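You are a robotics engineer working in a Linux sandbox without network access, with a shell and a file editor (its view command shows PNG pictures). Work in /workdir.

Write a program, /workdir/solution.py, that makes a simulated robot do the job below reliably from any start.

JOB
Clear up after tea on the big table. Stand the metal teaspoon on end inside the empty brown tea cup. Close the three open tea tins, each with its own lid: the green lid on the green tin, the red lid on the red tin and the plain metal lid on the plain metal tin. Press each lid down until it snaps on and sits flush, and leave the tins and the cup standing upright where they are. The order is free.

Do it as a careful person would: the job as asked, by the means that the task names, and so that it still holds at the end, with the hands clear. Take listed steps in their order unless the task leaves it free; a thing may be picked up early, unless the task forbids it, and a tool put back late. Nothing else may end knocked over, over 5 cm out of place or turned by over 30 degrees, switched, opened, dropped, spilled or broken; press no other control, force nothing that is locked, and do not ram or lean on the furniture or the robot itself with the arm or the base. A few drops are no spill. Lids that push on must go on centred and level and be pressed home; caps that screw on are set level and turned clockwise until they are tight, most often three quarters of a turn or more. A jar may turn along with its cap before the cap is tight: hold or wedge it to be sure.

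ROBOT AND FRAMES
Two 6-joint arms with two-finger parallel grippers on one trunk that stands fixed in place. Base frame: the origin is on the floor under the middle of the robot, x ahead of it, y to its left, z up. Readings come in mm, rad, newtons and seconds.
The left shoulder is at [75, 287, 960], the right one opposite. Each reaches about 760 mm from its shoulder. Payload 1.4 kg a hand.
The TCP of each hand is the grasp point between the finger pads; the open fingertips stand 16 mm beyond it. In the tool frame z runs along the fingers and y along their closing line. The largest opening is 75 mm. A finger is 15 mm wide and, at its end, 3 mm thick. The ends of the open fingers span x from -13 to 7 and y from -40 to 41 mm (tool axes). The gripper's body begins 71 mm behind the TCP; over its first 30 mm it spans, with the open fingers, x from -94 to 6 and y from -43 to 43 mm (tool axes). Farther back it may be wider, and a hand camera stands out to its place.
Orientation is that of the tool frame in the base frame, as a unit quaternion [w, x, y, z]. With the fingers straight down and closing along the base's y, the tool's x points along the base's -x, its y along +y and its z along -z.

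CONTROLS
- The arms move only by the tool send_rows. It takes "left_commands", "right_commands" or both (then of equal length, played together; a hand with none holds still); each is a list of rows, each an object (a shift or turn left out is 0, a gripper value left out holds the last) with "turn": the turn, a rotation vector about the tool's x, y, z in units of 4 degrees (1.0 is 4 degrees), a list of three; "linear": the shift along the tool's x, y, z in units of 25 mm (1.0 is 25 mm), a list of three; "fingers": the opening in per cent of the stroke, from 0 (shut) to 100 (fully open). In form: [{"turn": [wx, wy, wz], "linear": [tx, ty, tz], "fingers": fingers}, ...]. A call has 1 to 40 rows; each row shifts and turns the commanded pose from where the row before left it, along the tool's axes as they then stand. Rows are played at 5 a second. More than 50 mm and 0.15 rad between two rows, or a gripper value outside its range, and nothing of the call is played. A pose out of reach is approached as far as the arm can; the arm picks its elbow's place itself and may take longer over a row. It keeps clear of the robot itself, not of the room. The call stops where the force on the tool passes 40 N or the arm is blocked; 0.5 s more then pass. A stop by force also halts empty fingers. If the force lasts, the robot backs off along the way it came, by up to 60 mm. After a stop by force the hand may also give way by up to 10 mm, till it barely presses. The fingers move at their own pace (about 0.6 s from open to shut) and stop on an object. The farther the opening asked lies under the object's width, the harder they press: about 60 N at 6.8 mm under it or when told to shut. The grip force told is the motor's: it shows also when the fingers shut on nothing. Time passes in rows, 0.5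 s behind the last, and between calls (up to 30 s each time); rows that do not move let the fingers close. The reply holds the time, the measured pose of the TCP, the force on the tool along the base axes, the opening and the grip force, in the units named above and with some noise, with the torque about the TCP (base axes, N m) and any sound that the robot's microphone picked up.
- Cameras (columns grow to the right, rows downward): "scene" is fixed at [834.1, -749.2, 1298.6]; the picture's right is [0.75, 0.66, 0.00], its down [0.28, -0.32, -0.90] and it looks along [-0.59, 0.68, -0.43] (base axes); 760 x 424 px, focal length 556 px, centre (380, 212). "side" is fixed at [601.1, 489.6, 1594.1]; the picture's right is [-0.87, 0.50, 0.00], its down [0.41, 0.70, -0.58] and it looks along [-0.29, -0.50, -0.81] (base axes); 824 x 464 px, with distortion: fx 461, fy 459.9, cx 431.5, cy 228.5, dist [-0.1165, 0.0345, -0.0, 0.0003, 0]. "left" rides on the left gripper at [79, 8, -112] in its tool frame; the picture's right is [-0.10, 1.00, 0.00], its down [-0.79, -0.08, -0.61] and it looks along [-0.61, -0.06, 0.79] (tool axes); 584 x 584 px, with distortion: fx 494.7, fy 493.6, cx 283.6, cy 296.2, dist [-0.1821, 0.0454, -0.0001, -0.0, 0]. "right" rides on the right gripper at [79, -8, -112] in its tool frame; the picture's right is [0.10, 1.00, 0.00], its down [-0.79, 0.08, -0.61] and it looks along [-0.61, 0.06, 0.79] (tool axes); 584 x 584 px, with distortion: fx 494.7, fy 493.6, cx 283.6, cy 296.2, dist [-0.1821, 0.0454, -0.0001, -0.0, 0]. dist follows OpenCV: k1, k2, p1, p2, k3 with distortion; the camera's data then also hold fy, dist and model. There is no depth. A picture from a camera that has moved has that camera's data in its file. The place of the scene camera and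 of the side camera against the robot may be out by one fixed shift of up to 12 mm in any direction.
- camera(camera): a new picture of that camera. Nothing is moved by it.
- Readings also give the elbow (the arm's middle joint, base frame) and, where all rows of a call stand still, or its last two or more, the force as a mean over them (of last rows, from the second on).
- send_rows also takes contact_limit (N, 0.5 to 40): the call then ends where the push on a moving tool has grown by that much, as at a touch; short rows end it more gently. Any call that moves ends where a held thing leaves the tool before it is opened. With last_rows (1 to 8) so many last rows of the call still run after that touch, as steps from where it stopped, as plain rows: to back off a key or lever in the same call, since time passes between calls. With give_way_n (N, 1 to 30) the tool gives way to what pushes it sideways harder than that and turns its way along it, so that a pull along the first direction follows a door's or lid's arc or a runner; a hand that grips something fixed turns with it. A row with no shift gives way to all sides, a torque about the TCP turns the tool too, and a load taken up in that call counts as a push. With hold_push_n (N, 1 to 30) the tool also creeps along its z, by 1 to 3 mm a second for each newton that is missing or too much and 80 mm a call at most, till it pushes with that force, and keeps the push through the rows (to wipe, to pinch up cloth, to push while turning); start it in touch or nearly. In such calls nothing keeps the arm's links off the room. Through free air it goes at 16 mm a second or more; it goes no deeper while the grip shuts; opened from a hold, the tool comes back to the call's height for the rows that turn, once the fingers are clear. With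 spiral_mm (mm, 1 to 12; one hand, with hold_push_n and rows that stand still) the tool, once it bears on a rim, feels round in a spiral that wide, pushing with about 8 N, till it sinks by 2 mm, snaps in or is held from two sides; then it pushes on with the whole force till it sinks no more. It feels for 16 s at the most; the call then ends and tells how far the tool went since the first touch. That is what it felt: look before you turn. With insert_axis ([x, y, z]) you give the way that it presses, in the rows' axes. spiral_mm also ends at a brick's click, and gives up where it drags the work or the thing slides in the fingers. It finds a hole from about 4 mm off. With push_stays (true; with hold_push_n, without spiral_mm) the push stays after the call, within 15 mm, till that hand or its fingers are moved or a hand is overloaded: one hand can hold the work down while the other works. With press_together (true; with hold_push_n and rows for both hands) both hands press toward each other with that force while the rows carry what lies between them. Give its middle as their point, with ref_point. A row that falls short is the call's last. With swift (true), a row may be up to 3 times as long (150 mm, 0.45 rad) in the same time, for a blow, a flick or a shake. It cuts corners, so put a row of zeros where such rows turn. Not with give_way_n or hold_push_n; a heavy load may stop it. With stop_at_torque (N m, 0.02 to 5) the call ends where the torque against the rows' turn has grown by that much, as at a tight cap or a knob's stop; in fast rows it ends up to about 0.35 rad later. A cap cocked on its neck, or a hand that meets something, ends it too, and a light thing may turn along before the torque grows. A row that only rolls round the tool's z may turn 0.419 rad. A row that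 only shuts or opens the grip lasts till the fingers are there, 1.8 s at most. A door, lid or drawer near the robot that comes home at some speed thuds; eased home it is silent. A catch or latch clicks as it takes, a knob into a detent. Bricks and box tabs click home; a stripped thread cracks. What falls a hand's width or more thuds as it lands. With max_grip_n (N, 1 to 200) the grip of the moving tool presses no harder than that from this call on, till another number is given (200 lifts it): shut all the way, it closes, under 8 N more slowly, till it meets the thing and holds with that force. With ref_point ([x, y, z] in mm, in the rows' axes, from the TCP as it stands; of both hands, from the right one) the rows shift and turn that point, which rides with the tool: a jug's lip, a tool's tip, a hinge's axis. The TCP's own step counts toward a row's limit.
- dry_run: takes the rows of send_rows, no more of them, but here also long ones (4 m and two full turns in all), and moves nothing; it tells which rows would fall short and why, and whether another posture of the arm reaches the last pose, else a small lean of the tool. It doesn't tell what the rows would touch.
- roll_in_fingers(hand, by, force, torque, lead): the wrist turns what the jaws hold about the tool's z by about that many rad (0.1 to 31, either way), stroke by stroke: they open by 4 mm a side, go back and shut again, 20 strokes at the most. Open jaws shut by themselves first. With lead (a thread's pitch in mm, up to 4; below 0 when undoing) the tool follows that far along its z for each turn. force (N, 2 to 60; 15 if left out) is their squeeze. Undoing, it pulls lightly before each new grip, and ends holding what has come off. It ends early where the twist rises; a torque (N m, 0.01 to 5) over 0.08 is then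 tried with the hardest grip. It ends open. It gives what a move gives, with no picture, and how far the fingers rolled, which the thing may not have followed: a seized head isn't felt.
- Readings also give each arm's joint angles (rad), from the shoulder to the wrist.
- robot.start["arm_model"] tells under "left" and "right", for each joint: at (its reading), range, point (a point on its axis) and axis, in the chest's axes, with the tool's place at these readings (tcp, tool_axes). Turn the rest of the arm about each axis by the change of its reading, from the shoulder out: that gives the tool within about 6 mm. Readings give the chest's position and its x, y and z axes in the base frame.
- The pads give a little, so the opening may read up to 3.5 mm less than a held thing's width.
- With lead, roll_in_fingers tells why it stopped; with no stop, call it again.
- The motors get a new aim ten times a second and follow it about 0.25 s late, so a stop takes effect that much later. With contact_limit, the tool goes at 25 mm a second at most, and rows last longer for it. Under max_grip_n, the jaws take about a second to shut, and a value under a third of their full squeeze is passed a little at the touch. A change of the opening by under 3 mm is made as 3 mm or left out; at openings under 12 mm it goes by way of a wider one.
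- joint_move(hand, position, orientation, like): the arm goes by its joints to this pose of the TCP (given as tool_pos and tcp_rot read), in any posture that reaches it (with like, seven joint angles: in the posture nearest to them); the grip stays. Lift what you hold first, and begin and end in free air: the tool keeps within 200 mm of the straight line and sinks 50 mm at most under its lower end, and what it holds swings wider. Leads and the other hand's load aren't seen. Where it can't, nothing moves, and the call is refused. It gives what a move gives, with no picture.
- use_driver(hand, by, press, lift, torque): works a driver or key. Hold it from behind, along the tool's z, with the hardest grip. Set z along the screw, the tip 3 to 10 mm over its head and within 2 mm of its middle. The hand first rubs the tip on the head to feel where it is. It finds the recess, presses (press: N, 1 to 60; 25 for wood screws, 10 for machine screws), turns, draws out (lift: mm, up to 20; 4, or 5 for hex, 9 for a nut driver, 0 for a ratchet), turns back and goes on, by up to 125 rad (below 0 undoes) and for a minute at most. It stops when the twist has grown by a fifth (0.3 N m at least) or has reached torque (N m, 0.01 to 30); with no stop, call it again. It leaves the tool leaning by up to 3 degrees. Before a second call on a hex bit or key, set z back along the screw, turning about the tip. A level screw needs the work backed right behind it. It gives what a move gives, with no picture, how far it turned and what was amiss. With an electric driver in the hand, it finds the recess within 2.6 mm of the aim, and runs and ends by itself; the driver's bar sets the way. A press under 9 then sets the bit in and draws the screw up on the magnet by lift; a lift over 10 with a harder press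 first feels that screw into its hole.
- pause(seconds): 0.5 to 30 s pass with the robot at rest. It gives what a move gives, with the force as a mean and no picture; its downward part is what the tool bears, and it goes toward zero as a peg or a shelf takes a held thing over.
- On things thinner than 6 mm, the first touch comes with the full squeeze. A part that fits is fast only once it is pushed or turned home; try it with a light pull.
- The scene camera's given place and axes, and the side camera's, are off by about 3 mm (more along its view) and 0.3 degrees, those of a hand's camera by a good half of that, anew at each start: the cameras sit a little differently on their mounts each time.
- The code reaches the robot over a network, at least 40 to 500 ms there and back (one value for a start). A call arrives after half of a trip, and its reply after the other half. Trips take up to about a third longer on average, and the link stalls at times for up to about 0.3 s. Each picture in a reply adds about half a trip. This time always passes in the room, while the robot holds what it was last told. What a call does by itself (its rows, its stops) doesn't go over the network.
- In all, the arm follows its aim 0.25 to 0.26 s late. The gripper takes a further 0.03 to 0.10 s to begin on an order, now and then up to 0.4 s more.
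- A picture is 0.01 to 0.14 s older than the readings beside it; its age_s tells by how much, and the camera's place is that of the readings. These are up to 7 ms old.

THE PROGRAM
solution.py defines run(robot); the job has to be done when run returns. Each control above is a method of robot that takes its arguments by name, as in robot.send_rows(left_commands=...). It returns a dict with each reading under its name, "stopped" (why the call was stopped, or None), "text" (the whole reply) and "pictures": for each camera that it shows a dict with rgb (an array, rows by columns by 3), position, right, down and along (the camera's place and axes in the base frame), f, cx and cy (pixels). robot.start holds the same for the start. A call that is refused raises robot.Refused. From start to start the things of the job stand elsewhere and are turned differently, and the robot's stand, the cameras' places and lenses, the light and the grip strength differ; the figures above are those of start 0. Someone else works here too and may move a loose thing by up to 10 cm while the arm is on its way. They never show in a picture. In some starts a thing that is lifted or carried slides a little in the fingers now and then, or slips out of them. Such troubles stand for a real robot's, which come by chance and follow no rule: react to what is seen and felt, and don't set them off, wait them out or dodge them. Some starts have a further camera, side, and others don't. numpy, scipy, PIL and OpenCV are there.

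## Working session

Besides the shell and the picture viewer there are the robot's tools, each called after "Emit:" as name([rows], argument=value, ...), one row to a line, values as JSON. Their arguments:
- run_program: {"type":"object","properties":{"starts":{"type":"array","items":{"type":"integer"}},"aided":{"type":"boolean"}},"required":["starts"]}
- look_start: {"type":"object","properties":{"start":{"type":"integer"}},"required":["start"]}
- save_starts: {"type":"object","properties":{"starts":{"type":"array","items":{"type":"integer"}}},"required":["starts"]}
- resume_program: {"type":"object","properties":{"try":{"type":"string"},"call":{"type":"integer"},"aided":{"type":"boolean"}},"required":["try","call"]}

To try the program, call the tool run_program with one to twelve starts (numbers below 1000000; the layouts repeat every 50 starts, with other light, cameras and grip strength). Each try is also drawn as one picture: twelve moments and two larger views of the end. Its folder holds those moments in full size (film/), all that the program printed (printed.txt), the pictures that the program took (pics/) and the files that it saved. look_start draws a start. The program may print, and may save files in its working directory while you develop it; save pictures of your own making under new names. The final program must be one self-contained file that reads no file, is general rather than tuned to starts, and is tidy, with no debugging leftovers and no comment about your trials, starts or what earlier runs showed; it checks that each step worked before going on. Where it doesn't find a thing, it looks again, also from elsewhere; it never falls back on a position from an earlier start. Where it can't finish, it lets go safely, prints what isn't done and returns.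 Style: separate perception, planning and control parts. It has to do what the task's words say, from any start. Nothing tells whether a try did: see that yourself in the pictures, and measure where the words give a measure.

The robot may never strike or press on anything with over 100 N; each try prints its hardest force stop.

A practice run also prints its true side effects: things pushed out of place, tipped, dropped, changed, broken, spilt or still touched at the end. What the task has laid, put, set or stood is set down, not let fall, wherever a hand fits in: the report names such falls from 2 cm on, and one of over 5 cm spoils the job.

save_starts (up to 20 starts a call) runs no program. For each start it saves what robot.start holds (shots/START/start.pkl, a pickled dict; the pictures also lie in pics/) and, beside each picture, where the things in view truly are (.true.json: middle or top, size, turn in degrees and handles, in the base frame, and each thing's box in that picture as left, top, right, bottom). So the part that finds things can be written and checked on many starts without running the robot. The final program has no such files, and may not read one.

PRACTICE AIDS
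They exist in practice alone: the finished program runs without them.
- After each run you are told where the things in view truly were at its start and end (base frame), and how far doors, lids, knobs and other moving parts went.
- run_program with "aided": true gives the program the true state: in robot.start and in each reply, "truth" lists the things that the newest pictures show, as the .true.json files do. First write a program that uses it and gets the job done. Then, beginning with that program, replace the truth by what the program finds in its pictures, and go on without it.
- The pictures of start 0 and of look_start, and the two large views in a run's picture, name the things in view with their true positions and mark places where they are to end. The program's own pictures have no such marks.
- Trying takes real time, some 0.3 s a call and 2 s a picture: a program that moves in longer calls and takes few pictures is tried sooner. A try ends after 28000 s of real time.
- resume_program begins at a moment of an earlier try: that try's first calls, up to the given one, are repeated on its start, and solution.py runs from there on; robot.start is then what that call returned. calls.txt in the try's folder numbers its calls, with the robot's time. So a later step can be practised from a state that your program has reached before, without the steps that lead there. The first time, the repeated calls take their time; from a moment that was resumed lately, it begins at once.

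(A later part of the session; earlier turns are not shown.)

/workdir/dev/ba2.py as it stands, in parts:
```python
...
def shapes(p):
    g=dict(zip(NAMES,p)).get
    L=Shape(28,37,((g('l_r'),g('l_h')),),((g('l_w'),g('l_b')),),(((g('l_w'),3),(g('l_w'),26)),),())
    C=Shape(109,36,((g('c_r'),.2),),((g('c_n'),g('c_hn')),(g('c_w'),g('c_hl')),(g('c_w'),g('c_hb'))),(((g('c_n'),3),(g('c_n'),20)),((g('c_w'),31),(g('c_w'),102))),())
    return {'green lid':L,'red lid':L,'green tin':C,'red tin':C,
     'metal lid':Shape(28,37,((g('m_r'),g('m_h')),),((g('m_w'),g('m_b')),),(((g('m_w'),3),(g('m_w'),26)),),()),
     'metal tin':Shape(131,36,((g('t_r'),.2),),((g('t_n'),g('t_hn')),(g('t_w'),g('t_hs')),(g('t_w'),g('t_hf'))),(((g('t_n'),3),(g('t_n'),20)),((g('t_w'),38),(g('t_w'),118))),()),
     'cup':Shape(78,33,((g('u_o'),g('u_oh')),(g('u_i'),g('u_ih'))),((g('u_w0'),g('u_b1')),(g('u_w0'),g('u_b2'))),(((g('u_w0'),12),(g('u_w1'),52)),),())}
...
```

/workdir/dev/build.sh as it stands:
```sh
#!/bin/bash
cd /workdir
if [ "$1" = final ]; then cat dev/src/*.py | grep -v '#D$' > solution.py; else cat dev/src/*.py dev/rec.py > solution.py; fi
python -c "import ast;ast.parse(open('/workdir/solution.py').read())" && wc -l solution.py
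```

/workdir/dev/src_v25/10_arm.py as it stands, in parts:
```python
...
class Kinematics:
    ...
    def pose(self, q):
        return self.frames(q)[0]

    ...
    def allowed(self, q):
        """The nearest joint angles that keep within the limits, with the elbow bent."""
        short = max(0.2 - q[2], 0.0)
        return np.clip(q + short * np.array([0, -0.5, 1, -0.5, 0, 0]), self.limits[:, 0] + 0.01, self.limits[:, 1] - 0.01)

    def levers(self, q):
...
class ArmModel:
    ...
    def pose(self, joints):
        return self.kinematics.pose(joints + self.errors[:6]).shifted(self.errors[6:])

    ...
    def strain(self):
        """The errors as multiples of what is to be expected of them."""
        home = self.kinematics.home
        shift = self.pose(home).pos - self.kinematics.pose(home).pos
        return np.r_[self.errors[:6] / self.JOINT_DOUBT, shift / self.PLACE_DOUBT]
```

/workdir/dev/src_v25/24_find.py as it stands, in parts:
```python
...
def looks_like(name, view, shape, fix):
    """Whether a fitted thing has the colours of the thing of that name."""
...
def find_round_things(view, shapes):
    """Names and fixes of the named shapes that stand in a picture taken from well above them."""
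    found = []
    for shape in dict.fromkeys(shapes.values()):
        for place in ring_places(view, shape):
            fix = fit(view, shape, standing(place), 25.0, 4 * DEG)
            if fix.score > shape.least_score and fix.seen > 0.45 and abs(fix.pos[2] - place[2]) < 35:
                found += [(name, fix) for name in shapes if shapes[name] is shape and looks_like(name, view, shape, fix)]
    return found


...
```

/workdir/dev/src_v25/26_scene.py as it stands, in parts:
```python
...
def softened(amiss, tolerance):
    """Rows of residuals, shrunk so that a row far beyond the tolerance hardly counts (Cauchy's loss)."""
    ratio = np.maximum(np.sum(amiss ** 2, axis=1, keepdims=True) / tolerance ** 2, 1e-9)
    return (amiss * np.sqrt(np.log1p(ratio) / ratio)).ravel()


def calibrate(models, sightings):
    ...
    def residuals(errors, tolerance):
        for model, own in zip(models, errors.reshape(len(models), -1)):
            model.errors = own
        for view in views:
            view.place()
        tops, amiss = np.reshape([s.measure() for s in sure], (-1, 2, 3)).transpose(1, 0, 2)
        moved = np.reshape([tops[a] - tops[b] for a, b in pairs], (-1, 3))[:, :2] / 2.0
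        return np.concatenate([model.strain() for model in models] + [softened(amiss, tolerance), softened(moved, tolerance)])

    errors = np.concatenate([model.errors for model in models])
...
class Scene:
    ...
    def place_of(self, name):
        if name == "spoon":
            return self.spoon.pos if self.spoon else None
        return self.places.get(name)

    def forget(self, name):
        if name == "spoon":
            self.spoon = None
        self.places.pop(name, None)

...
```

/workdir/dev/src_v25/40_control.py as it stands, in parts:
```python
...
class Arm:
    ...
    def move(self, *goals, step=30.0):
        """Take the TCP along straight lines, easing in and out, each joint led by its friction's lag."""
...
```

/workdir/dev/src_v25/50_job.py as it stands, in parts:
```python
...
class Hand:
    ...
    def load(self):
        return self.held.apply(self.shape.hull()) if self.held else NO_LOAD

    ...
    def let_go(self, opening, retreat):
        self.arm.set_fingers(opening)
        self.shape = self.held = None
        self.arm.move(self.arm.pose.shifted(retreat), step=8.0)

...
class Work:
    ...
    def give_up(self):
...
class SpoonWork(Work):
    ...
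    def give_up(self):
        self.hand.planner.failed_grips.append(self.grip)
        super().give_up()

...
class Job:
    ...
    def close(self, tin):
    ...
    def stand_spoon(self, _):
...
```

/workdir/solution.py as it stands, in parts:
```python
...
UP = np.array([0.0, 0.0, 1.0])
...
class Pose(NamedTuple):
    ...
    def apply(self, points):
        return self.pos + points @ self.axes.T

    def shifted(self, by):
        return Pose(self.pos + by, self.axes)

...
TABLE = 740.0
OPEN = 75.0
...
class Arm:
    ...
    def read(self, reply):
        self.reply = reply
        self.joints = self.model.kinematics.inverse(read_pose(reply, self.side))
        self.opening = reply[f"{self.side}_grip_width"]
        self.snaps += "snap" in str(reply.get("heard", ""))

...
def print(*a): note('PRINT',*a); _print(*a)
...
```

```bash
cd /workdir && cat dev/src/40_control.py; sed -n 1,240p dev/src/50_job.py
```

```text
# ============================================================ control

class Setback(Exception):
    """A step did not work out; the job may try it again."""


class Arm:
    """Brings one hand to true poses, although its joints are soft and stick."""

    LAG = np.array([3.0, 9.0, 9.0, 5.0, 5.0, 5.0]) * 1e-3
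    CLOSE_ENOUGH = np.array([1.0, 1.5, 1.5, 3.0, 3.0, 4.0]) * 1e-3
    STIFFNESS = np.array([80.0, 80.0, 80.0, 60.0, 10.0, 10.0]) * 1e3
    REST = {"linear": [0.0, 0.0, 0.0]}

    def __init__(self, robot, side):
        self.robot, self.side = robot, side
        self.model = ArmModel(robot.start, side)
        self.snaps = 0
        self.read(robot.start)
        self.aim = self.joints

    @property
    def pose(self):
        return self.model.pose(self.joints)

    def read(self, reply):
        self.reply = reply
        self.joints = self.model.kinematics.inverse(read_pose(reply, self.side))
        self.opening = reply[f"{self.side}_grip_width"]
        self.snaps += "snap" in str(reply.get("heard", ""))

    def anchor(self):
        """In free air, command the pose that the hand has, so that the commanded pose is known exactly."""
        position, orientation, like = (self.reply[f"{self.side}_{key}"] for key in ("tool_pos", "tcp_rot", "joint angles"))
        self.aim = self.joints
        try:
            self.read(self.robot.joint_move(hand=self.side, position=position, orientation=orientation, like=like))
        except self.robot.Refused as refusal:
            print(f"{self.side} arm: {refusal}")

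    def send(self, rows):
        try:
            self.read(self.robot.send_rows(**{f"{self.side}_commands": rows}))
        except self.robot.Refused as refusal:
            raise Setback(str(refusal)) from refusal
        if self.reply["stopped"] or "out of reach" in self.reply["text"]:
            self.aim = self.joints
            raise Setback(self.reply["stopped"] or "a pose was out of reach")

    def steps(self, start, end, turn_rate):
        """The way between two sets of joint angles, as rows of allowed size with the angles they lead to."""
        step = self.model.kinematics.pose(start).inverse().then(self.model.kinematics.pose(end))
        turn = turn_of(step.axes)
        if length(step.pos) < 48 and length(turn) < turn_rate:
            return [({"linear": (step.pos / 25).tolist(), "turn": (turn / (4 * DEG)).tolist()}, end)]
        middle = (start + end) / 2
        return self.steps(start, middle, turn_rate) + self.steps(middle, end, turn_rate)

    def follow(self, aims, turn_rate=0.145):
        """Lead the commanded pose through these joint angles, kept within the joints' limits."""
        aims = [self.model.kinematics.allowed(aim) for aim in aims]
        steps = [step for start, end in zip([self.aim] + aims, aims) for step in self.steps(start, end, turn_rate)]
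        for first in range(0, len(steps), 39):
            rows, reached = zip(*steps[first:first + 39])
            self.send([*rows, self.REST])
            self.aim = reached[-1]

    def move(self, *goals, step=30.0):
        """Take the TCP along straight lines, easing in and out, each joint led by its friction's lag."""
        start, joints, aims = self.pose, self.joints, []
        lead = np.clip(self.aim - joints, -self.LAG, self.LAG)
        for goal in goals:
            swing = np.abs(self.model.joints(goal) - joints).max()
            count = int(max(length(goal.pos - start.pos) / step, swing / 0.09)) + 2
            for part in (1 - np.cos(np.linspace(0, np.pi, count + 1)[1:])) / 2:
                before, joints = joints, self.model.joints(self.model.between(start, goal, part))
                lead = np.where(np.abs(joints - before) > 3e-4, np.sign(joints - before) * self.LAG, lead)
                aims.append(joints + lead)
            start = goal
        self.follow(aims)

    def settle(self, goal, within=1.0, tries=5):
        """Work off what friction leaves of a move, till the TCP is that near to the goal."""
        target = self.model.joints(goal)
        for _ in range(tries):
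            if length((goal.pos - self.pose.pos) * [1, 1, 0.6]) < within:
                break
            miss, pull = target - self.joints, self.aim - self.joints
            way = np.sign(miss)
            lead = way * np.clip(way * pull, 0.7 * self.LAG, 3 * self.LAG)
            self.follow([np.where(np.abs(miss) > self.CLOSE_ENOUGH, target + lead, self.aim)])
        note('  settle', self.pose.pos - goal.pos, np.degrees(turn_of(self.pose.axes @ goal.axes.T)), _)  #D

    def nudge(self, shift):
        """Shift the commanded pose, whatever the hand is touching."""
        self.follow([self.model.joints(self.model.pose(self.aim).shifted(shift))])

    def bear(self, pose, force):
        """Hold a pose at the hand's present height and push down, by stretching each joint's spring."""
        joints = self.model.joints(pose.shifted((self.pose.pos - pose.pos)[2] * UP))
        stretch = self.model.kinematics.levers(joints) @ (-force * UP) / self.STIFFNESS
        self.follow([joints + stretch], turn_rate=0.03)

    def set_fingers(self, opening):
        self.send([{"fingers": 100 * opening / OPEN}, self.REST])

    def look(self):
        view = View(self.robot.camera(camera=self.side)["pictures"][self.side], self.model, self.opening)
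        self.joints = view.joints
        return view

    def look_from_afar(self):
        return Picture(self.robot.camera(camera="scene")["pictures"]["scene"])


# ============================================================ the job

COLOURS = ("green", "red", "metal")
ATTEMPTS = 5
ROUNDS = 9


class Hand:
    """One arm with its planner, and what it carries."""

    def __init__(self, arm, scene):
        self.arm, self.scene = arm, scene
        self.planner = Planner(arm.model, scene)
        self.outward = np.sign(arm.model.kinematics.foot[1])
        self.shape = self.held = None

    def load(self):
        return self.held.apply(self.shape.hull()) if self.held else NO_LOAD

    def lift(self):
        self.arm.move(self.arm.pose.shifted(25 * UP), step=8.0)

    def travel(self, goal):
        """Go up, over the things, and down to the goal."""
        ends = self.arm.pose, goal
        up, over = (self.planner.hover(pose, self.load()) for pose in ends)
        way = [pose for pose, end in zip((up, over), ends) if length(pose.pos - end.pos) > 3]
        self.arm.move(*way, goal)

    def come_down(self, goal):
        self.arm.settle(goal.shifted((self.arm.pose.pos - goal.pos)[2] * UP), within=1.5, tries=3)
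        self.arm.move(goal, step=5.0)
        self.arm.settle(goal, within=1.5, tries=2)

    def park(self):
        rest = Pose(self.arm.model.kinematics.foot + [200, 150 * self.outward, 40], hand_axes(0.0, 5 * DEG))
        if length(self.arm.pose.pos - rest.pos) > 40:
            self.travel(rest)

    def look(self):
        """A picture, with what a held lid hides left out."""
        view = self.arm.look()
        if isinstance(self.shape, Round):
            held = find_in_hand(view, self.shape, self.held)
            if held is None:
                raise Setback("the lid is not seen between the fingers")
            note('  held', held.pos, np.degrees(turn_of(turn_between(self.held.axes[:,2], held.axes[:,2]))))  #D
            self.held = held
            view.cover(view.hand.apply(self.load()))
        return view

    def look_at(self, point, yaw):
        """A picture of a point from above, in a list that is empty if the arm cannot get there."""
        pose = self.planner.viewpoint(point, yaw)
        if pose is None:
            return []
        self.travel(pose)
        return [self.look()]

    def sweep(self, turn):
        """Pictures of this arm's half of the table."""
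        points = ((370, 290, 14), (510, 290, 100), (510, 90, 100), (370, 90, 14))
        return [view for x, y, height in points
                for view in self.look_at(np.array([x, y * self.outward, TABLE + height]), -turn * self.outward)]

    def spot(self, name):
        """Look where a thing was and, if it is gone, round about."""
        place = self.scene.place_of(name)
        bearing = self.arm.model.bearing(place)
        for ahead, aside, turn in ((0, 0, 0), (-70, 0, 0), (60, 0, 0), (0, 80, -0.5), (0, -80, 0.5)):
            if name in self.scene.take_in(self.look_at(place + rot_z(bearing) @ [ahead, aside, 0], bearing + turn)):
                note('spot', name, self.scene.place_of(name), ahead, aside)  #D
                return
        self.scene.forget(name)
        raise Setback(f"the {name} is not where it was")

    def let_go(self, opening, retreat):
        self.arm.set_fingers(opening)
        self.shape = self.held = None
        self.arm.move(self.arm.pose.shifted(retreat), step=8.0)

    def press(self, seat):
        """Push down ever harder with the hand at that pose, till a snap is heard or the robot stops it."""
        snaps = self.arm.snaps
        with suppress(Setback):
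            for force in range(4, 46, 3):
                self.arm.bear(seat, force)
                note('  press', force, self.arm.pose.pos - seat.pos)  #D
                if self.arm.snaps > snaps:
                    break
        for _ in range(2):
            self.arm.bear(seat, 1.0)


class Work:
    """Something done with one thing in one hand. After a setback, the thing is put back where it lay."""

    def __init__(self, hand, name):
        self.hand, self.arm, self.scene, self.name = hand, hand.arm, hand.scene, name

    def __enter__(self):
        return self

    def __exit__(self, kind, setback, trace):
        for _ in range(3 if kind is Setback else 0):
            with suppress(Setback):
                self.give_up()
                return

    def give_up(self):
        self.arm.send([Arm.REST] * 3)
        if self.hand.held and not self.still_held():
            note('LOST', self.name)  #D
            self.hand.shape = self.hand.held = None
            self.scene.forget(self.name)
        if not self.hand.held:
            self.arm.set_fingers(min(self.arm.opening + 25, OPEN))
        self.hand.lift()
        self.arm.anchor()
        if self.hand.held:
            self.put_back()


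class LidWork(Work):
    """Takes one lid to its tin and presses it home."""

    TILT = 6 * DEG
    SHORT = 4.5

    def __init__(self, hand, lid, tin, plan):
        super().__init__(hand, lid)
        self.tin, self.plan, self.yaw, self.pitch = tin, plan, plan.yaw, plan.pitch
        self.shape, self.lay_at = self.scene.shapes[lid], self.scene.places[lid]

    def still_held(self):
        return self.arm.opening > self.shape.radius

    def slide_round(self, rise):
        """Slide the open fingers round the lid from behind, which centres it; its pose in the hand, or None."""
        self.hand.travel(lid_way(self.scene.places[self.name], self.yaw, self.pitch)[0])
        fix = self.scene.confirm(self.hand.look(), self.name)
        if fix is None:
            raise Setback(f"the {self.name} is not where it was")
        note('lid', fix.pos, fix.score)  #D
        _, behind, grasp = lid_way(fix.pos + rise * UP, self.yaw, self.pitch)
        self.arm.move(behind, step=12.0)
        self.arm.settle(behind)
        for _ in range(3):
            self.arm.move(grasp, step=3.0)
            self.arm.settle(grasp, within=2.0, tries=3)
            view = self.hand.look()
            held = find_in_hand(view, self.shape, lid_in_hand(self.pitch))
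            if held is None:
                break
            grasp = lid_way(view.hand.apply(held.pos) + rise * UP, self.yaw, self.pitch)[2]
            note('  round', view.hand.apply(held.pos) - fix.pos, grasp.pos - view.hand.pos)  #D
            if length(grasp.pos - view.hand.pos) < 4.0:
                return held
        return None

    def take(self):
        self.arm.set_fingers(OPEN)
        held = self.slide_round(0.0) or self.slide_round(4.0)
        if held is None:
            raise Setback(f"the {self.name} did not come between the fingers")
        self.arm.set_fingers(0.0)
        if self.arm.opening < 2 * self.shape.radius - 7:
            raise Setback(f"the fingers missed the {self.name}")
        self.hand.shape, self.hand.held = self.shape, held
        self.scene.forget(self.name)
        self.hand.lift()

    def put_back(self):
        with suppress(Setback):
            self.hand.look()
        top, self.yaw = self.hand.planner.lay_lid(self.name, self.lay_at, self.pitch, self.hand.load())
        goal = self.hand_with(top - self.shape.height * UP)
        self.hand.travel(goal.shifted(25 * UP))
        self.hand.come_down(goal)
        self.hand.let_go(OPEN, 15 * UP - 30 * heading(self.yaw))
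        self.scene.places[self.name] = top

    def hand_with(self, mouth, tilt=0.0):
        """The hand's pose with the middle of the lid's mouth there and its near edge lowered by tilt."""
        axes = hand_axes(self.yaw, self.pitch)
        axis = np.cos(tilt) * UP - np.sin(tilt) * heading(self.yaw)
        axes = turn_between(axes @ self.hand.held.axes[:, 2], axis) @ axes
        return Pose(mouth - axes @ self.hand.held.apply(-self.shape.height * UP), axes)

    def mouth(self):
        return self.arm.pose.then(self.hand.held).apply(-self.shape.height * UP)

    def face_tin(self):
        """Carry the lid to just short of the tin; the middle of the tin's top, or None if it is not there."""
        merit, self.yaw = self.hand.planner.onto_tin(self.tin, self.pitch, self.hand.load())
        if merit < POOR:
            raise Setback(f"the {self.tin} cannot be reached with the lid")
        self.hand.travel(self.hand_with(self.scene.places[self.tin] - 35 * heading(self.yaw) + 27 * UP))
        fix = self.scene.confirm(self.hand.look(), self.tin)
        note('tin', merit, fix and (fix.pos, round(fix.score,2), round(fix.seen,2)))  #D
        return fix and fix.pos

    def hook(self, top):
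        """Hook the lid's near edge behind the neck and slide it on till it drops over; whether it did."""
        frame = rot_z(self.yaw)
        start = self.hand_with(top + frame @ [-self.SHORT, 0, 11], self.TILT)
        self.arm.move(start, step=8.0)
        self.arm.settle(start, within=2.5, tries=2)
        fix = fit(self.hand.look(), self.scene.shapes[self.tin], standing(top), (3.0, 3.0, 1.0), 0.3 * DEG)
        note('  tin again', fix.pos - top, fix.score, fix.seen)  #D
        if fix.score < 0.45:
            return False
        self.arm.move(self.hand_with(fix.pos + frame @ [-self.SHORT, 0, 0], self.TILT), step=3.0)
        for _ in range(20):
            ahead, aside, over = (self.mouth() - fix.pos) @ frame
            sag = (self.arm.pose.pos - self.arm.model.pose(self.arm.aim).pos)[2]
            note('  hook', np.array([ahead, aside, over, sag]))  #D
            if over < -9:
                return True
            if ahead > 7:
                break
            forward = 1.5 if over < 1 or sag > 12 else -0.5 * (ahead + self.SHORT)
            self.arm.nudge(frame @ [forward, -0.5 * aside, -1.5 if sag < 14 else 0.0])
        return False

    def put_on(self):
        """Set the lid on the tin, press it down and let go."""
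        for _ in range(ATTEMPTS):
            top = self.face_tin()
            if top is None:
                self.hand.spot(self.tin)
            elif self.hook(top):
                self.hand.press(self.hand_with(self.mouth()))
                self.hand.let_go(OPEN, 15 * UP - 40 * heading(self.yaw))
                return
            else:
                self.hand.lift()
        raise Setback(f"the {self.name} did not go onto the {self.tin}")
```

```bash
cd /workdir && sed -n 241,500p dev/src/50_job.py; cat dev/rec.py
```

```text
class PressWork(Work):
    """Presses a lid that lies on its tin home, with the fingertips from above."""

    FINGERTIP = np.array([7.0, 0.0, 16.0])

    def press(self, plan):
        self.arm.set_fingers(OPEN)
        self.hand.travel(lid_way(self.scene.places[self.name], plan.yaw, plan.pitch)[0])
        fix = self.scene.confirm(self.hand.look(), self.name)
        if fix is None:
            raise Setback(f"the {self.name} is not where it was")
        self.arm.set_fingers(36.0)
        axes = hand_axes(plan.yaw, plan.pitch)
        seat = Pose(fix.pos - axes @ self.FINGERTIP, axes)
        self.arm.move(seat.shifted(15 * UP), step=8.0)
        self.hand.come_down(seat)
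        self.hand.press(seat)
        self.hand.lift()
        self.hand.let_go(OPEN, -35 * heading(plan.yaw))


class SpoonWork(Work):
    """Takes the spoon by its handle and stands it in the cup, or lays it down more handily."""

    SINK = 5.0

    def __init__(self, hand, grip):
        super().__init__(hand, "spoon")
        self.grip = grip
        self.in_cup = self.earlier = None

    def still_held(self):
        return self.arm.opening > 0.5

    def take(self):
        self.arm.set_fingers(self.grip.opening)
        self.hand.travel(self.grip.hand_for(self.scene.spoon).shifted(30 * UP))
        fix = find_spoon_close_by(self.hand.look(), self.scene.spoon)
        if fix is None:
            raise Setback("the spoon is not where it was")
        self.scene.spoon = Pose(np.append(fix.pos[:2], TABLE), rot_z(yaw_of(fix.axes[:, 0])))
        goal = self.grip.hand_for(self.scene.spoon)
        self.hand.come_down(goal.shifted(-self.SINK * UP))
        if length(self.arm.pose.pos - goal.pos) > 9:
            raise Setback("the hand did not get down to the spoon")
        self.arm.set_fingers(0.0)
        if not self.still_held():
            raise Setback("the fingers missed the spoon")
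        self.hand.shape, self.hand.held = SPOON, self.grip.held()
        self.hand.lift()
        note('spoon grip', self.arm.opening)  #D
        self.hand.look()  #D

    def give_up(self):
        self.hand.planner.failed_grips.append(self.grip)
        super().give_up()

    def put_back(self):
        self.lay(self.scene.spoon)

    def carry(self, spoon, over):
        """Bring the spoon that far over a pose, no higher than the things on the way need."""
        goal = self.grip.hand_for(spoon).shifted(over * UP)
        way = self.hand.planner.low_way(self.grip, self.arm.pose, goal, spoon.pos)
        note('carry low', way and way[1].pos - goal.pos)  #D
        if way:
            self.arm.move(*way, goal)
        else:
            self.hand.travel(goal)

    def lay(self, spoon):
        self.carry(spoon, 25.0)
        self.hand.come_down(self.grip.hand_for(spoon))
        self.scene.spoon = spoon
        self.hand.let_go(self.grip.opening, 30 * UP)

    def find_cup(self):
        """See where the cup stands, and choose the pose that the spoon is to have in it."""
        self.hand.spot("cup")
        self.earlier = self.arm.look_from_afar()
        merit, yaw, lean = self.hand.planner.into_cup(self.grip)
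        note('into cup', merit, yaw / DEG, lean / DEG)  #D
        if merit < POOR:
            raise Setback("the cup cannot be reached with the spoon")
        self.in_cup = spoon_in_cup(self.scene.places["cup"], yaw, lean)

    def cup_has_gone(self):
        return cup_has_gone(self.earlier, self.arm.look_from_afar(), self.scene.places["cup"])

    def lower_into_cup(self):
        """Bring the spoon upright over the cup and lower it; whether the cup was still there."""
        goal = self.grip.hand_for(self.in_cup)
        self.carry(self.in_cup, CUP_ENTRY)
        self.arm.settle(goal.shifted(CUP_ENTRY * UP), within=2.0)
        self.hand.look()  #D
        if self.cup_has_gone():
            return False
        self.arm.move(goal.shifted(12 * UP), step=8.0)
        self.hand.come_down(goal)
        self.hand.look()  #D
        note('in cup', self.arm.pose.pos - goal.pos, self.arm.opening)  #D
        if not self.still_held() or length(self.arm.pose.pos - goal.pos) > 15:
            raise Setback("the spoon did not go into the cup")
        return True

    def stand(self):
        way = self.hand.planner.toward_cup(self.grip, self.arm.pose, self.in_cup)
        note('swing', way and way[1].pos - self.arm.pose.pos)  #D
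        self.arm.move(*way)
        for _ in range(ATTEMPTS):
            if self.lower_into_cup():
                break
            self.find_cup()
        else:
            raise Setback("the cup is not where it was")
        self.scene.forget("spoon")
        self.hand.let_go(self.grip.opening + 18, -45 * self.arm.pose.axes[:, 2] + 15 * UP)
        if not self.stands_in_cup(self.hand.look()):
            self.hand.spot("cup")
            if not self.stands_in_cup(self.hand.look()):
                raise Setback("the spoon is not seen in the cup")

    def stands_in_cup(self, view):
        cup = find_close_by(view, "cup", CUP, self.scene.places["cup"])
        leans = product(np.arange(0, 360, 10) * DEG, (22 * DEG, 32 * DEG))
        return cup is not None and handle_shows(view, [spoon_in_cup(cup.pos, yaw, lean) for yaw, lean in leans])


class Job:
    def __init__(self, robot):
        arms = [Arm(robot, side) for side in ("left", "right")]
        self.scene = Scene([arm.model for arm in arms])
        self.hands = {arm.side: Hand(arm, self.scene) for arm in arms}
        self.planners = [hand.planner for hand in self.hands.values()]
        self.left_to_do = [f"{colour} tin" for colour in COLOURS] + ["spoon"]
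        self.snapped = set()

    def use(self, side):
        """The hand of that side, with the other one out of its way."""
        for hand in self.hands.values():
            if hand.arm.side != side:
                hand.park()
        return self.hands[side]

    def survey(self, turn):
        views = []
        for side in self.hands:
            hand = self.use(side)
            hand.arm.set_fingers(OPEN)
            own = hand.sweep(turn)
            centre_camera(hand.arm.model, own)
            views += own
        self.scene.take_in(views)
        note('survey', {k: v[:2].round() for k, v in self.scene.places.items()}, self.scene.place_of('spoon'))  #D

    def search(self, *names):
        """Survey the table, from ever other sides, till the named things are found."""
        for turn in (0.0, 0.5, -0.4, None):
            missing = [name for name in names if self.scene.place_of(name) is None]
            if missing and turn is None:
                raise Setback("not found: " + ", ".join(missing))
            if missing:
                self.survey(turn)

    def fresh_plan(self, name, make_plan):
        """The plan for a thing, made after the hand that is to carry it out has seen it from above."""
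        plan = make_plan()
        for _ in range(3):
            if plan.merit < POOR:
                break
            side = plan.side
            self.use(side).spot(name)
            plan = make_plan()
            if plan.side == side and plan.merit >= POOR:
                note('plan', name, plan.side, plan.merit, (plan.yaw/DEG, plan.pitch/DEG) if name!='spoon' else (plan.grip, plan.lay_at and (plan.lay_at.pos, yaw_of(plan.lay_at.axes[:,0])/DEG)))  #D
                return plan
        raise Setback(f"no way to get at the {name}")

    def plan_lid(self, lid, tin):
        return max(planner.plan_lid(lid, tin) for planner in self.planners)

    def close(self, tin):
        lid = tin.replace("tin", "lid")
        if lid in self.scene.shapes:
            self.search(lid, tin)
            plan = self.fresh_plan(lid, lambda: self.plan_lid(lid, tin))
            hand = self.use(plan.side)
            snaps = hand.arm.snaps
            with LidWork(hand, lid, tin, plan) as work:
                work.take()
                work.put_on()
            self.scene.put_together(lid, tin)
        else:
            self.search(tin)
            plan = self.fresh_plan(tin, lambda: max(planner.plan_press(tin) for planner in self.planners))
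            hand = self.use(plan.side)
            snaps = hand.arm.snaps
            with PressWork(hand, tin) as work:
                work.press(plan)
        if hand.arm.snaps > snaps:
            self.snapped.add(tin)
        fix = self.scene.confirm(hand.look(), tin)
        note('closed', tin in self.snapped, fix and (fix.pos, fix.score))  #D
        if fix is None:
            hand.spot(tin)
        if tin not in self.snapped:
            raise Setback(f"the {lid} has not snapped on")
        self.left_to_do.remove(tin)

    def stand_spoon(self, _):
        self.search("spoon", "cup")
        plan = self.fresh_plan("spoon", lambda: plan_spoon(self.planners, self.scene))
        with SpoonWork(self.use(plan.side), plan.grip) as work:
            if plan.lay_at:
                work.take()
                work.lay(plan.lay_at)
            else:
                work.find_cup()
                work.take()
                work.stand()
                self.left_to_do.remove("spoon")

    def ease(self, name):
        """How easy a part of the job is as things stand. The spoon comes last, when the lids are out of its way."""
        lid = name.replace("tin", "lid")
        return self.plan_lid(lid, name).merit if {lid, name} <= set(self.scene.places) else -np.inf

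    def do(self):
        for hand in self.hands.values():
            hand.arm.anchor()
        with suppress(Setback):
            self.search("spoon", *self.scene.shapes)
        for _ in range(ROUNDS):
            this_round = list(self.left_to_do)
            while this_round and not any(hand.held for hand in self.hands.values()):
                name = max(this_round, key=self.ease)
                this_round.remove(name)
                try:
                    (self.stand_spoon if name == "spoon" else self.close)(name)
                except Setback as setback:
                    print(f"{name}: {setback}")
        for hand in self.hands.values():
            with suppress(Setback):
                hand.park()
        print("not done: " + ", ".join(self.left_to_do) if self.left_to_do else "all done")


def run(robot):
    Job(robot).do()

import pickle as _pk, traceback as _tb
np.set_printoptions(precision=1, suppress=True, linewidth=200, legacy='1.25')
def note(*a):
    s=' '.join(f'{x:.2f}' if isinstance(x,float) else str(x) for x in a)
    REC.notes.append(f'[{len(REC.log)-1}] '+s); REC.log.append(('note',{}, {},s)) if False else None
class _Rec:
    def __init__(s, robot):
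        s._r = robot; s.start = robot.start; s.Refused = robot.Refused; s.log = [('start', {}, robot.start, '')]; s.tag=''; s.notes=[]
    def __getattr__(s, name):
        fn = getattr(s._r, name)
        def call(**k):
            r = fn(**k)
            c = dict(r)
            if c.get('pictures'):
                c['pictures'] = {n: {**p, 'rgb': cv2.imencode('.png', p['rgb'])[1]} for n, p in c['pictures'].items()}
            s.log.append((name, k, c, s.tag))
            if r.get('stopped') or r.get('heard'): note('!!', r.get('stopped'), r.get('heard'))
            return r
        return call
_run = run
_print = print
def print(*a): note('PRINT',*a); _print(*a)
def run(robot):
    global REC
    REC = r = _Rec(robot)
    try: _run(r)
    except Exception:
        note(_tb.format_exc()); raise
    finally:
        _pk.dump(r.log, open('log.pkl', 'wb')); open('notes.txt','w').write('\n'.join(r.notes)+'\n')
```

```bash
cd /workdir && cp -r dev/src dev/src_v25b && bash dev/build.sh final && awk 'length>120{print FILENAME": "FNR": "length}' solution.py; grep -n 'note(\|#D\|REC\|truth' solution.py; python -m pyflakes solution.py 2>&1 | head; cat > dev/unused.py <<'E'
import ast,re,collections
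src=open('/workdir/solution.py').read()
t=ast.parse(src)
words=collections.Counter(re.findall(r'[A-Za-z_]\w*',src))
for n in ast.walk(t):
    names=[]
    if isinstance(n,(ast.FunctionDef,ast.ClassDef)): names=[n.name]
    elif isinstance(n,ast.Name) and isinstance(n.ctx,ast.Store): names=[n.id]
    elif isinstance(n,ast.Attribute) and isinstance(n.ctx,ast.Store): names=[n.attr]
    elif isinstance(n,ast.alias): names=[n.asname or n.name]
    for x in names:
        if words[x]<2: print('unused',x)
for f in ast.walk(t):
    if isinstance(f,ast.FunctionDef):
        st={n.id for n in ast.walk(f) if isinstance(n,ast.Name) and isinstance(n.ctx,ast.Store)}|{a.arg for a in f.args.args}
        ld={n.id for n in ast.walk(f) if isinstance(n,ast.Name) and isinstance(n.ctx,ast.Load)}
        u=st-ld-{'self','_'}
        if u: print(f.name,u)
E
python dev/unused.py; grep -n '^ *#' solution.py
```

```text
1683 solution.py
solution.py: 175: 122
solution.py: 585: 121
solution.py: 711: 126
solution.py: 1134: 123
python3.13: No module named pyflakes
unused run
unused __enter__
unused __exit__
outline {'toward'}
__exit__ {'setback', 'trace'}
17:# ============================================================ geometry
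112:# ============================================================ the arm's model
245:# ============================================================ perception: pictures
250:# Corners of a finger, of its carrier and of the gripper's body in the tool frame; the first two count y from the pad.
334:# ============================================================ perception: shapes and their fit
508:# ============================================================ perception: finding things
667:# ============================================================ perception: the scene
821:# ============================================================ planning
1101:# ============================================================ control
1215:# ============================================================ the job
```

```bash
cd /workdir && python - <<'E'
import re
def sub(f,a,b):
    s=open(f).read(); assert s.count(a)==1,(f,a,s.count(a)); open(f,'w').write(s.replace(a,b))
sub('dev/src/10_arm.py','''        return np.clip(q + short * np.array([0, -0.5, 1, -0.5, 0, 0]), self.limits[:, 0] + 0.01, self.limits[:, 1] - 0.01)
''','''        bent = q + short * np.array([0, -0.5, 1, -0.5, 0, 0])
        return np.clip(bent, self.limits[:, 0] + 0.01, self.limits[:, 1] - 0.01)
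''')
sub('dev/src/24_find.py','''                found += [(name, fix) for name in shapes if shapes[name] is shape and looks_like(name, view, shape, fix)]
''','''                found += [(name, fix) for name in shapes
                          if shapes[name] is shape and looks_like(name, view, shape, fix)]
''')
sub('dev/src/26_scene.py','''        return np.concatenate([model.strain() for model in models] + [softened(amiss, tolerance), softened(moved, tolerance)])
''','''        strains = [model.strain() for model in models]
        return np.concatenate(strains + [softened(amiss, tolerance), softened(moved, tolerance)])
''')
sub('dev/src/40_control.py','''        position, orientation, like = (self.reply[f"{self.side}_{key}"] for key in ("tool_pos", "tcp_rot", "joint angles"))
''','''        keys = "tool_pos", "tcp_rot", "joint angles"
        position, orientation, like = (self.reply[f"{self.side}_{key}"] for key in keys)
''')
sub('dev/src/50_job.py','''        self.arm.move(self.arm.pose.shifted(retreat), step=8.0)

''','''        self.arm.move(self.arm.pose.shifted(retreat), step=8.0)

    def put_down(self):
        """As a last resort, lower what the hand holds till it rests on something, and let go."""
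        height = self.arm.pose.apply(self.load())[:, 2].min() - TABLE
        with suppress(Setback):
            self.arm.move(self.arm.pose.shifted(-height * UP), step=4.0)
        self.let_go(min(self.arm.opening + 25, OPEN), 30 * UP)

''')
sub('dev/src/50_job.py','''        for _ in range(3 if kind is Setback else 0):
            with suppress(Setback):
                self.give_up()
                return
''','''        if kind is not Setback:
            return
        for _ in range(3):
            with suppress(Setback):
                self.give_up()
                return
        if self.hand.held:
            self.scene.forget(self.name)
            self.hand.put_down()
''')
sub('dev/src/50_job.py','''    def stand_spoon(self, _):''','''    def stand_spoon(self):''')
sub('dev/src/50_job.py','''                    (self.stand_spoon if name == "spoon" else self.close)(name)
''','''                    if name == "spoon":
                        self.stand_spoon()
                    else:
                        self.close(name)
''')
E
bash dev/build.sh final && awk 'length>120{print FILENAME": "FNR": "length}' solution.py; python dev/unused.py; python -c "import solution; print('ok')"; cp -r dev/src dev/src_v26
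```

```text
1702 solution.py
unused run
unused __enter__
unused __exit__
outline {'toward'}
__exit__ {'setback', 'trace'}
ok
```

Emit:
run_program(starts=[103,117,121,126], aided=false)

```text
start 103: the program ran to its end; ended at 311 s after 173 calls; force stops 0; side effects: none; picture: runs/026_start103/film.png
truly, at the start (base frame, mm): tea caddy middle [521.0, -322.0, 794.0], turned -70.0 degrees; tea caddy middle [511.0, 82.0, 794.0], turned -81.0 degrees; tea tin middle [497.0, -134.0, 805.0], turned -75.0 degrees; teaspoon middle [429.0, -31.0, 747.0], turned 178.0 degrees; brown tea cup middle [397.0, 216.0, 779.0], turned -139.0 degrees; tea caddy lid middle [400.0, 90.0, 754.0], turned 90.0 degrees; tea caddy lid middle [400.0, -290.0, 754.0], turned 90.0 degrees; tea tin lid middle [390.0, -170.0, 754.0], turned 90.0 degrees
truly, at the end (base frame, mm): tea caddy middle [519.0, -320.0, 794.0], turned -78.0 degrees; tea caddy middle [506.0, 82.0, 794.0], turned -80.0 degrees; tea tin middle [495.0, -134.0, 805.0], turned -75.0 degrees; teaspoon middle [408.0, 239.0, 810.0], turned -96.0 degrees; brown tea cup middle [397.0, 216.0, 779.0], turned -139.0 degrees; tea caddy lid middle [519.0, -320.0, 839.0], turned 86.0 degrees; kitchen timer middle [450.0, 785.0, 915.0], turned -180.0 degrees; tea tin lid middle [495.0, -134.0, 861.0], turned 89.0 degrees; pickle press screw middle [680.0, 521.0, 980.0], turned to 0.0 degrees (shut 0.0, open 2160.0); takoyaki griddle switch middle [611.0, -390.0, 770.0], turned to -0.0 degrees (shut 0.0, open 20.0); pickle press spindle middle [680.0, 530.0, 947.0], slid to 0.0 (shut 0.0, open 121.0); pickle press plate middle [680.0, 530.0, 875.0], slid to -0.0 (shut 0.0, open 25.0)
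truly, parts that move: takoyaki griddle switch turns from 0 (shut) to 20 (open) degrees: -0 at the start, -0 to -0 on the way, -0 at the end; coffee mill crank turns from 0 (shut) to 360 (open) degrees: -0 at the start, -0 to -0 on the way, -0 at the end; coffee mill drawer slides from 0 (shut) to 70 (open) mm: -0 at the start, -0 to -0 on the way, -0 at the end; pickle press screw turns from 0 (shut) to 2160 (open) degrees: 0 at the start, 0 to 0 on the way, 0 at the end; pickle press spindle slides from 0 (shut) to 121 (open) mm: 0 at the start, 0 to 0 on the way, 0 at the end; pickle press plate slides from 0 (shut) to 25 (open) mm: -0 at the start, -0 to -0 on the way, -0 at the end; portable gas stove cartridge lever slides from 0 (shut) to 30 (open) mm: 0 at the start, 0 to 0 on the way, 0 at the end
all done

start 117: the program ran to its end; ended at 327 s after 165 calls; force stops 0; side effects: none; picture: runs/026_start117/film.png
truly, at the start (base frame, mm): tea caddy middle [519.0, -248.0, 794.0], turned 120.0 degrees; tea caddy middle [530.0, 79.0, 794.0], turned -48.0 degrees; tea tin middle [507.0, -74.0, 805.0], turned -169.0 degrees; teaspoon middle [387.0, 5.0, 747.0], turned 111.0 degrees; brown tea cup middle [447.0, 311.0, 779.0], turned -19.0 degrees; tea caddy lid middle [400.0, 140.0, 754.0], turned 90.0 degrees; tea tin lid middle [390.0, -120.0, 754.0], turned 90.0 degrees; tea caddy lid middle [400.0, -240.0, 754.0], turned 90.0 degrees
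truly, at the end (base frame, mm): tea caddy middle [514.0, -246.0, 794.0], turned 112.0 degrees; tea caddy middle [524.0, 82.0, 794.0], turned -53.0 degrees; tea tin middle [504.0, -74.0, 805.0], turned -169.0 degrees; teaspoon middle [447.0, 287.0, 809.0], turned 88.0 degrees; brown tea cup middle [447.0, 311.0, 779.0], turned -19.0 degrees; tea caddy lid middle [514.0, -246.0, 839.0], turned 84.0 degrees; takoyaki griddle switch middle [611.0, -340.0, 770.0], turned to -0.0 degrees (shut 0.0, open 20.0); kitchen timer middle [450.0, 835.0, 915.0], turned -180.0 degrees; kitchen timer start key middle [416.0, 859.0, 930.0], slid to -0.0 (shut 0.0, open 3.0)
truly, parts that move: coffee mill crank turns from 0 (shut) to 360 (open) degrees: -0 at the start, -0 to -0 on the way, -0 at the end; coffee mill drawer slides from 0 (shut) to 70 (open) mm: -0 at the start, -0 to -0 on the way, -0 at the end; pickle press screw turns from 0 (shut) to 2160 (open) degrees: 0 at the start, 0 to 0 on the way, 0 at the end; pickle press plate slides from 0 (shut) to 25 (open) mm: -0 at the start, -0 to -0 on the way, -0 at the end; kitchen timer start key slides from 0 (shut) to 3 (open) mm: -0 at the start, -0 to -0 on the way, -0 at the end; takoyaki griddle switch turns from 0 (shut) to 20 (open) degrees: -0 at the start, -0 to -0 on the way, -0 at the end; pickle press spindle slides from 0 (shut) to 121 (open) mm: 0 at the start, 0 to 0 on the way, 0 at the end
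all done

start 121: the program ran to its end; ended at 390 s after 208 calls; force stops 0; side effects: none; picture: runs/026_start121/film.png
truly, at the start (base frame, mm): tea caddy middle [518.0, -296.0, 794.0], turned -28.0 degrees; tea caddy middle [498.0, 92.0, 794.0], turned -108.0 degrees; tea tin middle [535.0, -48.0, 805.0], turned 35.0 degrees; teaspoon middle [374.0, -2.0, 747.0], turned -126.0 degrees; brown tea cup middle [471.0, 264.0, 779.0], turned 68.0 degrees; tea caddy lid middle [400.0, 140.0, 754.0], turned 90.0 degrees; tea tin lid middle [390.0, -120.0, 754.0], turned 90.0 degrees; tea caddy lid middle [400.0, -240.0, 754.0], turned 90.0 degrees; coffee mill crank middle [690.0, 253.0, 907.0], turned to -0.0 degrees (shut 0.0, open 360.0); sesame mortar middle [680.0, 90.0, 772.0], turned 90.0 degrees
truly, at the end (base frame, mm): tea caddy middle [516.0, -295.0, 794.0], turned -28.0 degrees; tea caddy middle [495.0, 94.0, 794.0], turned -109.0 degrees; tea tin middle [535.0, -48.0, 805.0], turned 36.0 degrees; teaspoon middle [473.0, 245.0, 807.0], turned 66.0 degrees; brown tea cup middle [471.0, 264.0, 779.0], turned 68.0 degrees; tea caddy lid middle [516.0, -295.0, 839.0], turned 89.0 degrees; takoyaki griddle switch middle [611.0, -340.0, 770.0], turned to -0.0 degrees (shut 0.0, open 20.0); pickle press screw middle [680.0, 571.0, 980.0], turned to 0.0 degrees (shut 0.0, open 2160.0); kitchen timer middle [450.0, 835.0, 915.0], turned -180.0 degrees; pickle press spindle middle [680.0, 580.0, 947.0], slid to 0.0 (shut 0.0, open 121.0)
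truly, parts that move: coffee mill crank turns from 0 (shut) to 360 (open) degrees: -0 at the start, -0 to -0 on the way, -0 at the end; coffee mill drawer slides from 0 (shut) to 70 (open) mm: -0 at the start, -0 to -0 on the way, -0 at the end; pickle press screw turns from 0 (shut) to 2160 (open) degrees: 0 at the start, 0 to 0 on the way, 0 at the end; pickle press spindle slides from 0 (shut) to 121 (open) mm: 0 at the start, 0 to 0 on the way, 0 at the end; pickle press plate slides from 0 (shut) to 25 (open) mm: -0 at the start, -0 to -0 on the way, -0 at the end; kitchen timer start key slides from 0 (shut) to 3 (open) mm: -0 at the start, -0 to -0 on the way, -0 at the end; takoyaki griddle switch turns from 0 (shut) to 20 (open) degrees: -0 at the start, -0 to -0 on the way, -0 at the end; portable gas stove cartridge lever slides from 0 (shut) to 30 (open) mm: 0 at the start, 0 to 0 on the way, 0 at the end
spoon: the spoon is not where it was
spoon: stopped in row 6 (left hand): the held thing left the tool; the commanded pose is now the measured one
all done

start 126: the program ran to its end; ended at 282 s after 144 calls; force stops 0; side effects: none; picture: runs/026_start126/film.png
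truly, at the start (base frame, mm): tea caddy middle [533.0, -329.0, 794.0], turned -150.0 degrees; tea caddy middle [529.0, 30.0, 794.0], turned 15.0 degrees; tea tin middle [531.0, -122.0, 805.0], turned 100.0 degrees; teaspoon middle [395.0, 2.0, 747.0], turned 21.0 degrees; brown tea cup middle [570.0, 282.0, 779.0], turned -156.0 degrees; tea caddy lid middle [400.0, 90.0, 754.0], turned 90.0 degrees; tea tin lid middle [390.0, -170.0, 754.0], turned 90.0 degrees; tea caddy lid middle [400.0, -290.0, 754.0], turned 90.0 degrees
truly, at the end (base frame, mm): tea caddy middle [531.0, -328.0, 794.0], turned -152.0 degrees; tea caddy middle [524.0, 33.0, 794.0], turned 12.0 degrees; tea tin middle [529.0, -123.0, 805.0], turned 100.0 degrees; teaspoon middle [580.0, 307.0, 812.0], turned -105.0 degrees; brown tea cup middle [570.0, 282.0, 779.0], turned -156.0 degrees; tea caddy lid middle [531.0, -328.0, 839.0], turned 84.0 degrees; kitchen timer middle [450.0, 785.0, 915.0], turned -180.0 degrees; kitchen timer start key middle [416.0, 809.0, 930.0], slid to -0.0 (shut 0.0, open 3.0); kitchen timer seconds key middle [450.0, 809.0, 930.0], slid to -0.0 (shut 0.0, open 3.0); takoyaki griddle switch middle [611.0, -390.0, 770.0], turned to -0.0 degrees (shut 0.0, open 20.0); pickle press screw middle [680.0, 521.0, 980.0], turned to 0.0 degrees (shut 0.0, open 2160.0); kitchen timer minute key middle [484.0, 809.0, 930.0], slid to -0.0 (shut 0.0, open 3.0); pickle press spindle middle [680.0, 530.0, 947.0], slid to 0.0 (shut 0.0, open 121.0); pickle press plate middle [680.0, 530.0, 875.0], slid to -0.0 (shut 0.0, open 25.0); tea tin lid middle [529.0, -123.0, 861.0], turned 90.0 degrees
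truly, parts that move: takoyaki griddle switch turns from 0 (shut) to 20 (open) degrees: -0 at the start, -0 to -0 on the way, -0 at the end; coffee mill crank turns from 0 (shut) to 360 (open) degrees: -0 at the start, -0 to -0 on the way, -0 at the end; coffee mill drawer slides from 0 (shut) to 70 (open) mm: -0 at the start, -0 to -0 on the way, -0 at the end; pickle press screw turns from 0 (shut) to 2160 (open) degrees: 0 at the start, 0 to 0 on the way, 0 at the end; pickle press spindle slides from 0 (shut) to 121 (open) mm: 0 at the start, 0 to 0 on the way, 0 at the end; pickle press plate slides from 0 (shut) to 25 (open) mm: -0 at the start, -0 to -0 on the way, -0 at the end; kitchen timer start key slides from 0 (shut) to 3 (open) mm: -0 at the start, -0 to -0 on the way, -0 at the end; kitchen timer seconds key slides from 0 (shut) to 3 (open) mm: -0 at the start, -0 to -0 on the way, -0 at the end
all done
```

```bash
cd /workdir && ls runs/026_start121 runs/026_start121/film; ls runs/026_start121/pics | tail -6; ls runs/026_start121/pics | wc -l; sed -n '1,6p;60,66p' runs/026_start121/calls.txt | cut -c1-220; grep -ci snap runs/026_*/calls.txt
```

```text
runs/026_start121:
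calls.txt
film
film.png
pics
printed.txt
solution.py

runs/026_start121/film:
00_0s.png
01_25s.png
02_52s.png
03_78s.png
04_101s.png
05_127s.png
06_150s.png
07_192s.png
08_227s.png
09_288s.png
10_336s.png
11_390s.png
238_left.json
238_left.png
240_left.json
240_left.png
241_left.json
241_left.png
104
1 0.8 s joint_move
2 1.7 s joint_move
3 2.7 s send_rows
4 5.1 s send_rows
5 5.2 s camera
6 8.6 s send_rows
60 107.8 s send_rows
61 108.0 s camera
62 110.0 s send_rows
63 111.1 s send_rows
64 112.1 s send_rows
65 113.1 s send_rows
66 114.1 s send_rows
runs/026_start103/calls.txt:0
runs/026_start117/calls.txt:0
runs/026_start121/calls.txt:0
runs/026_start126/calls.txt:0
```

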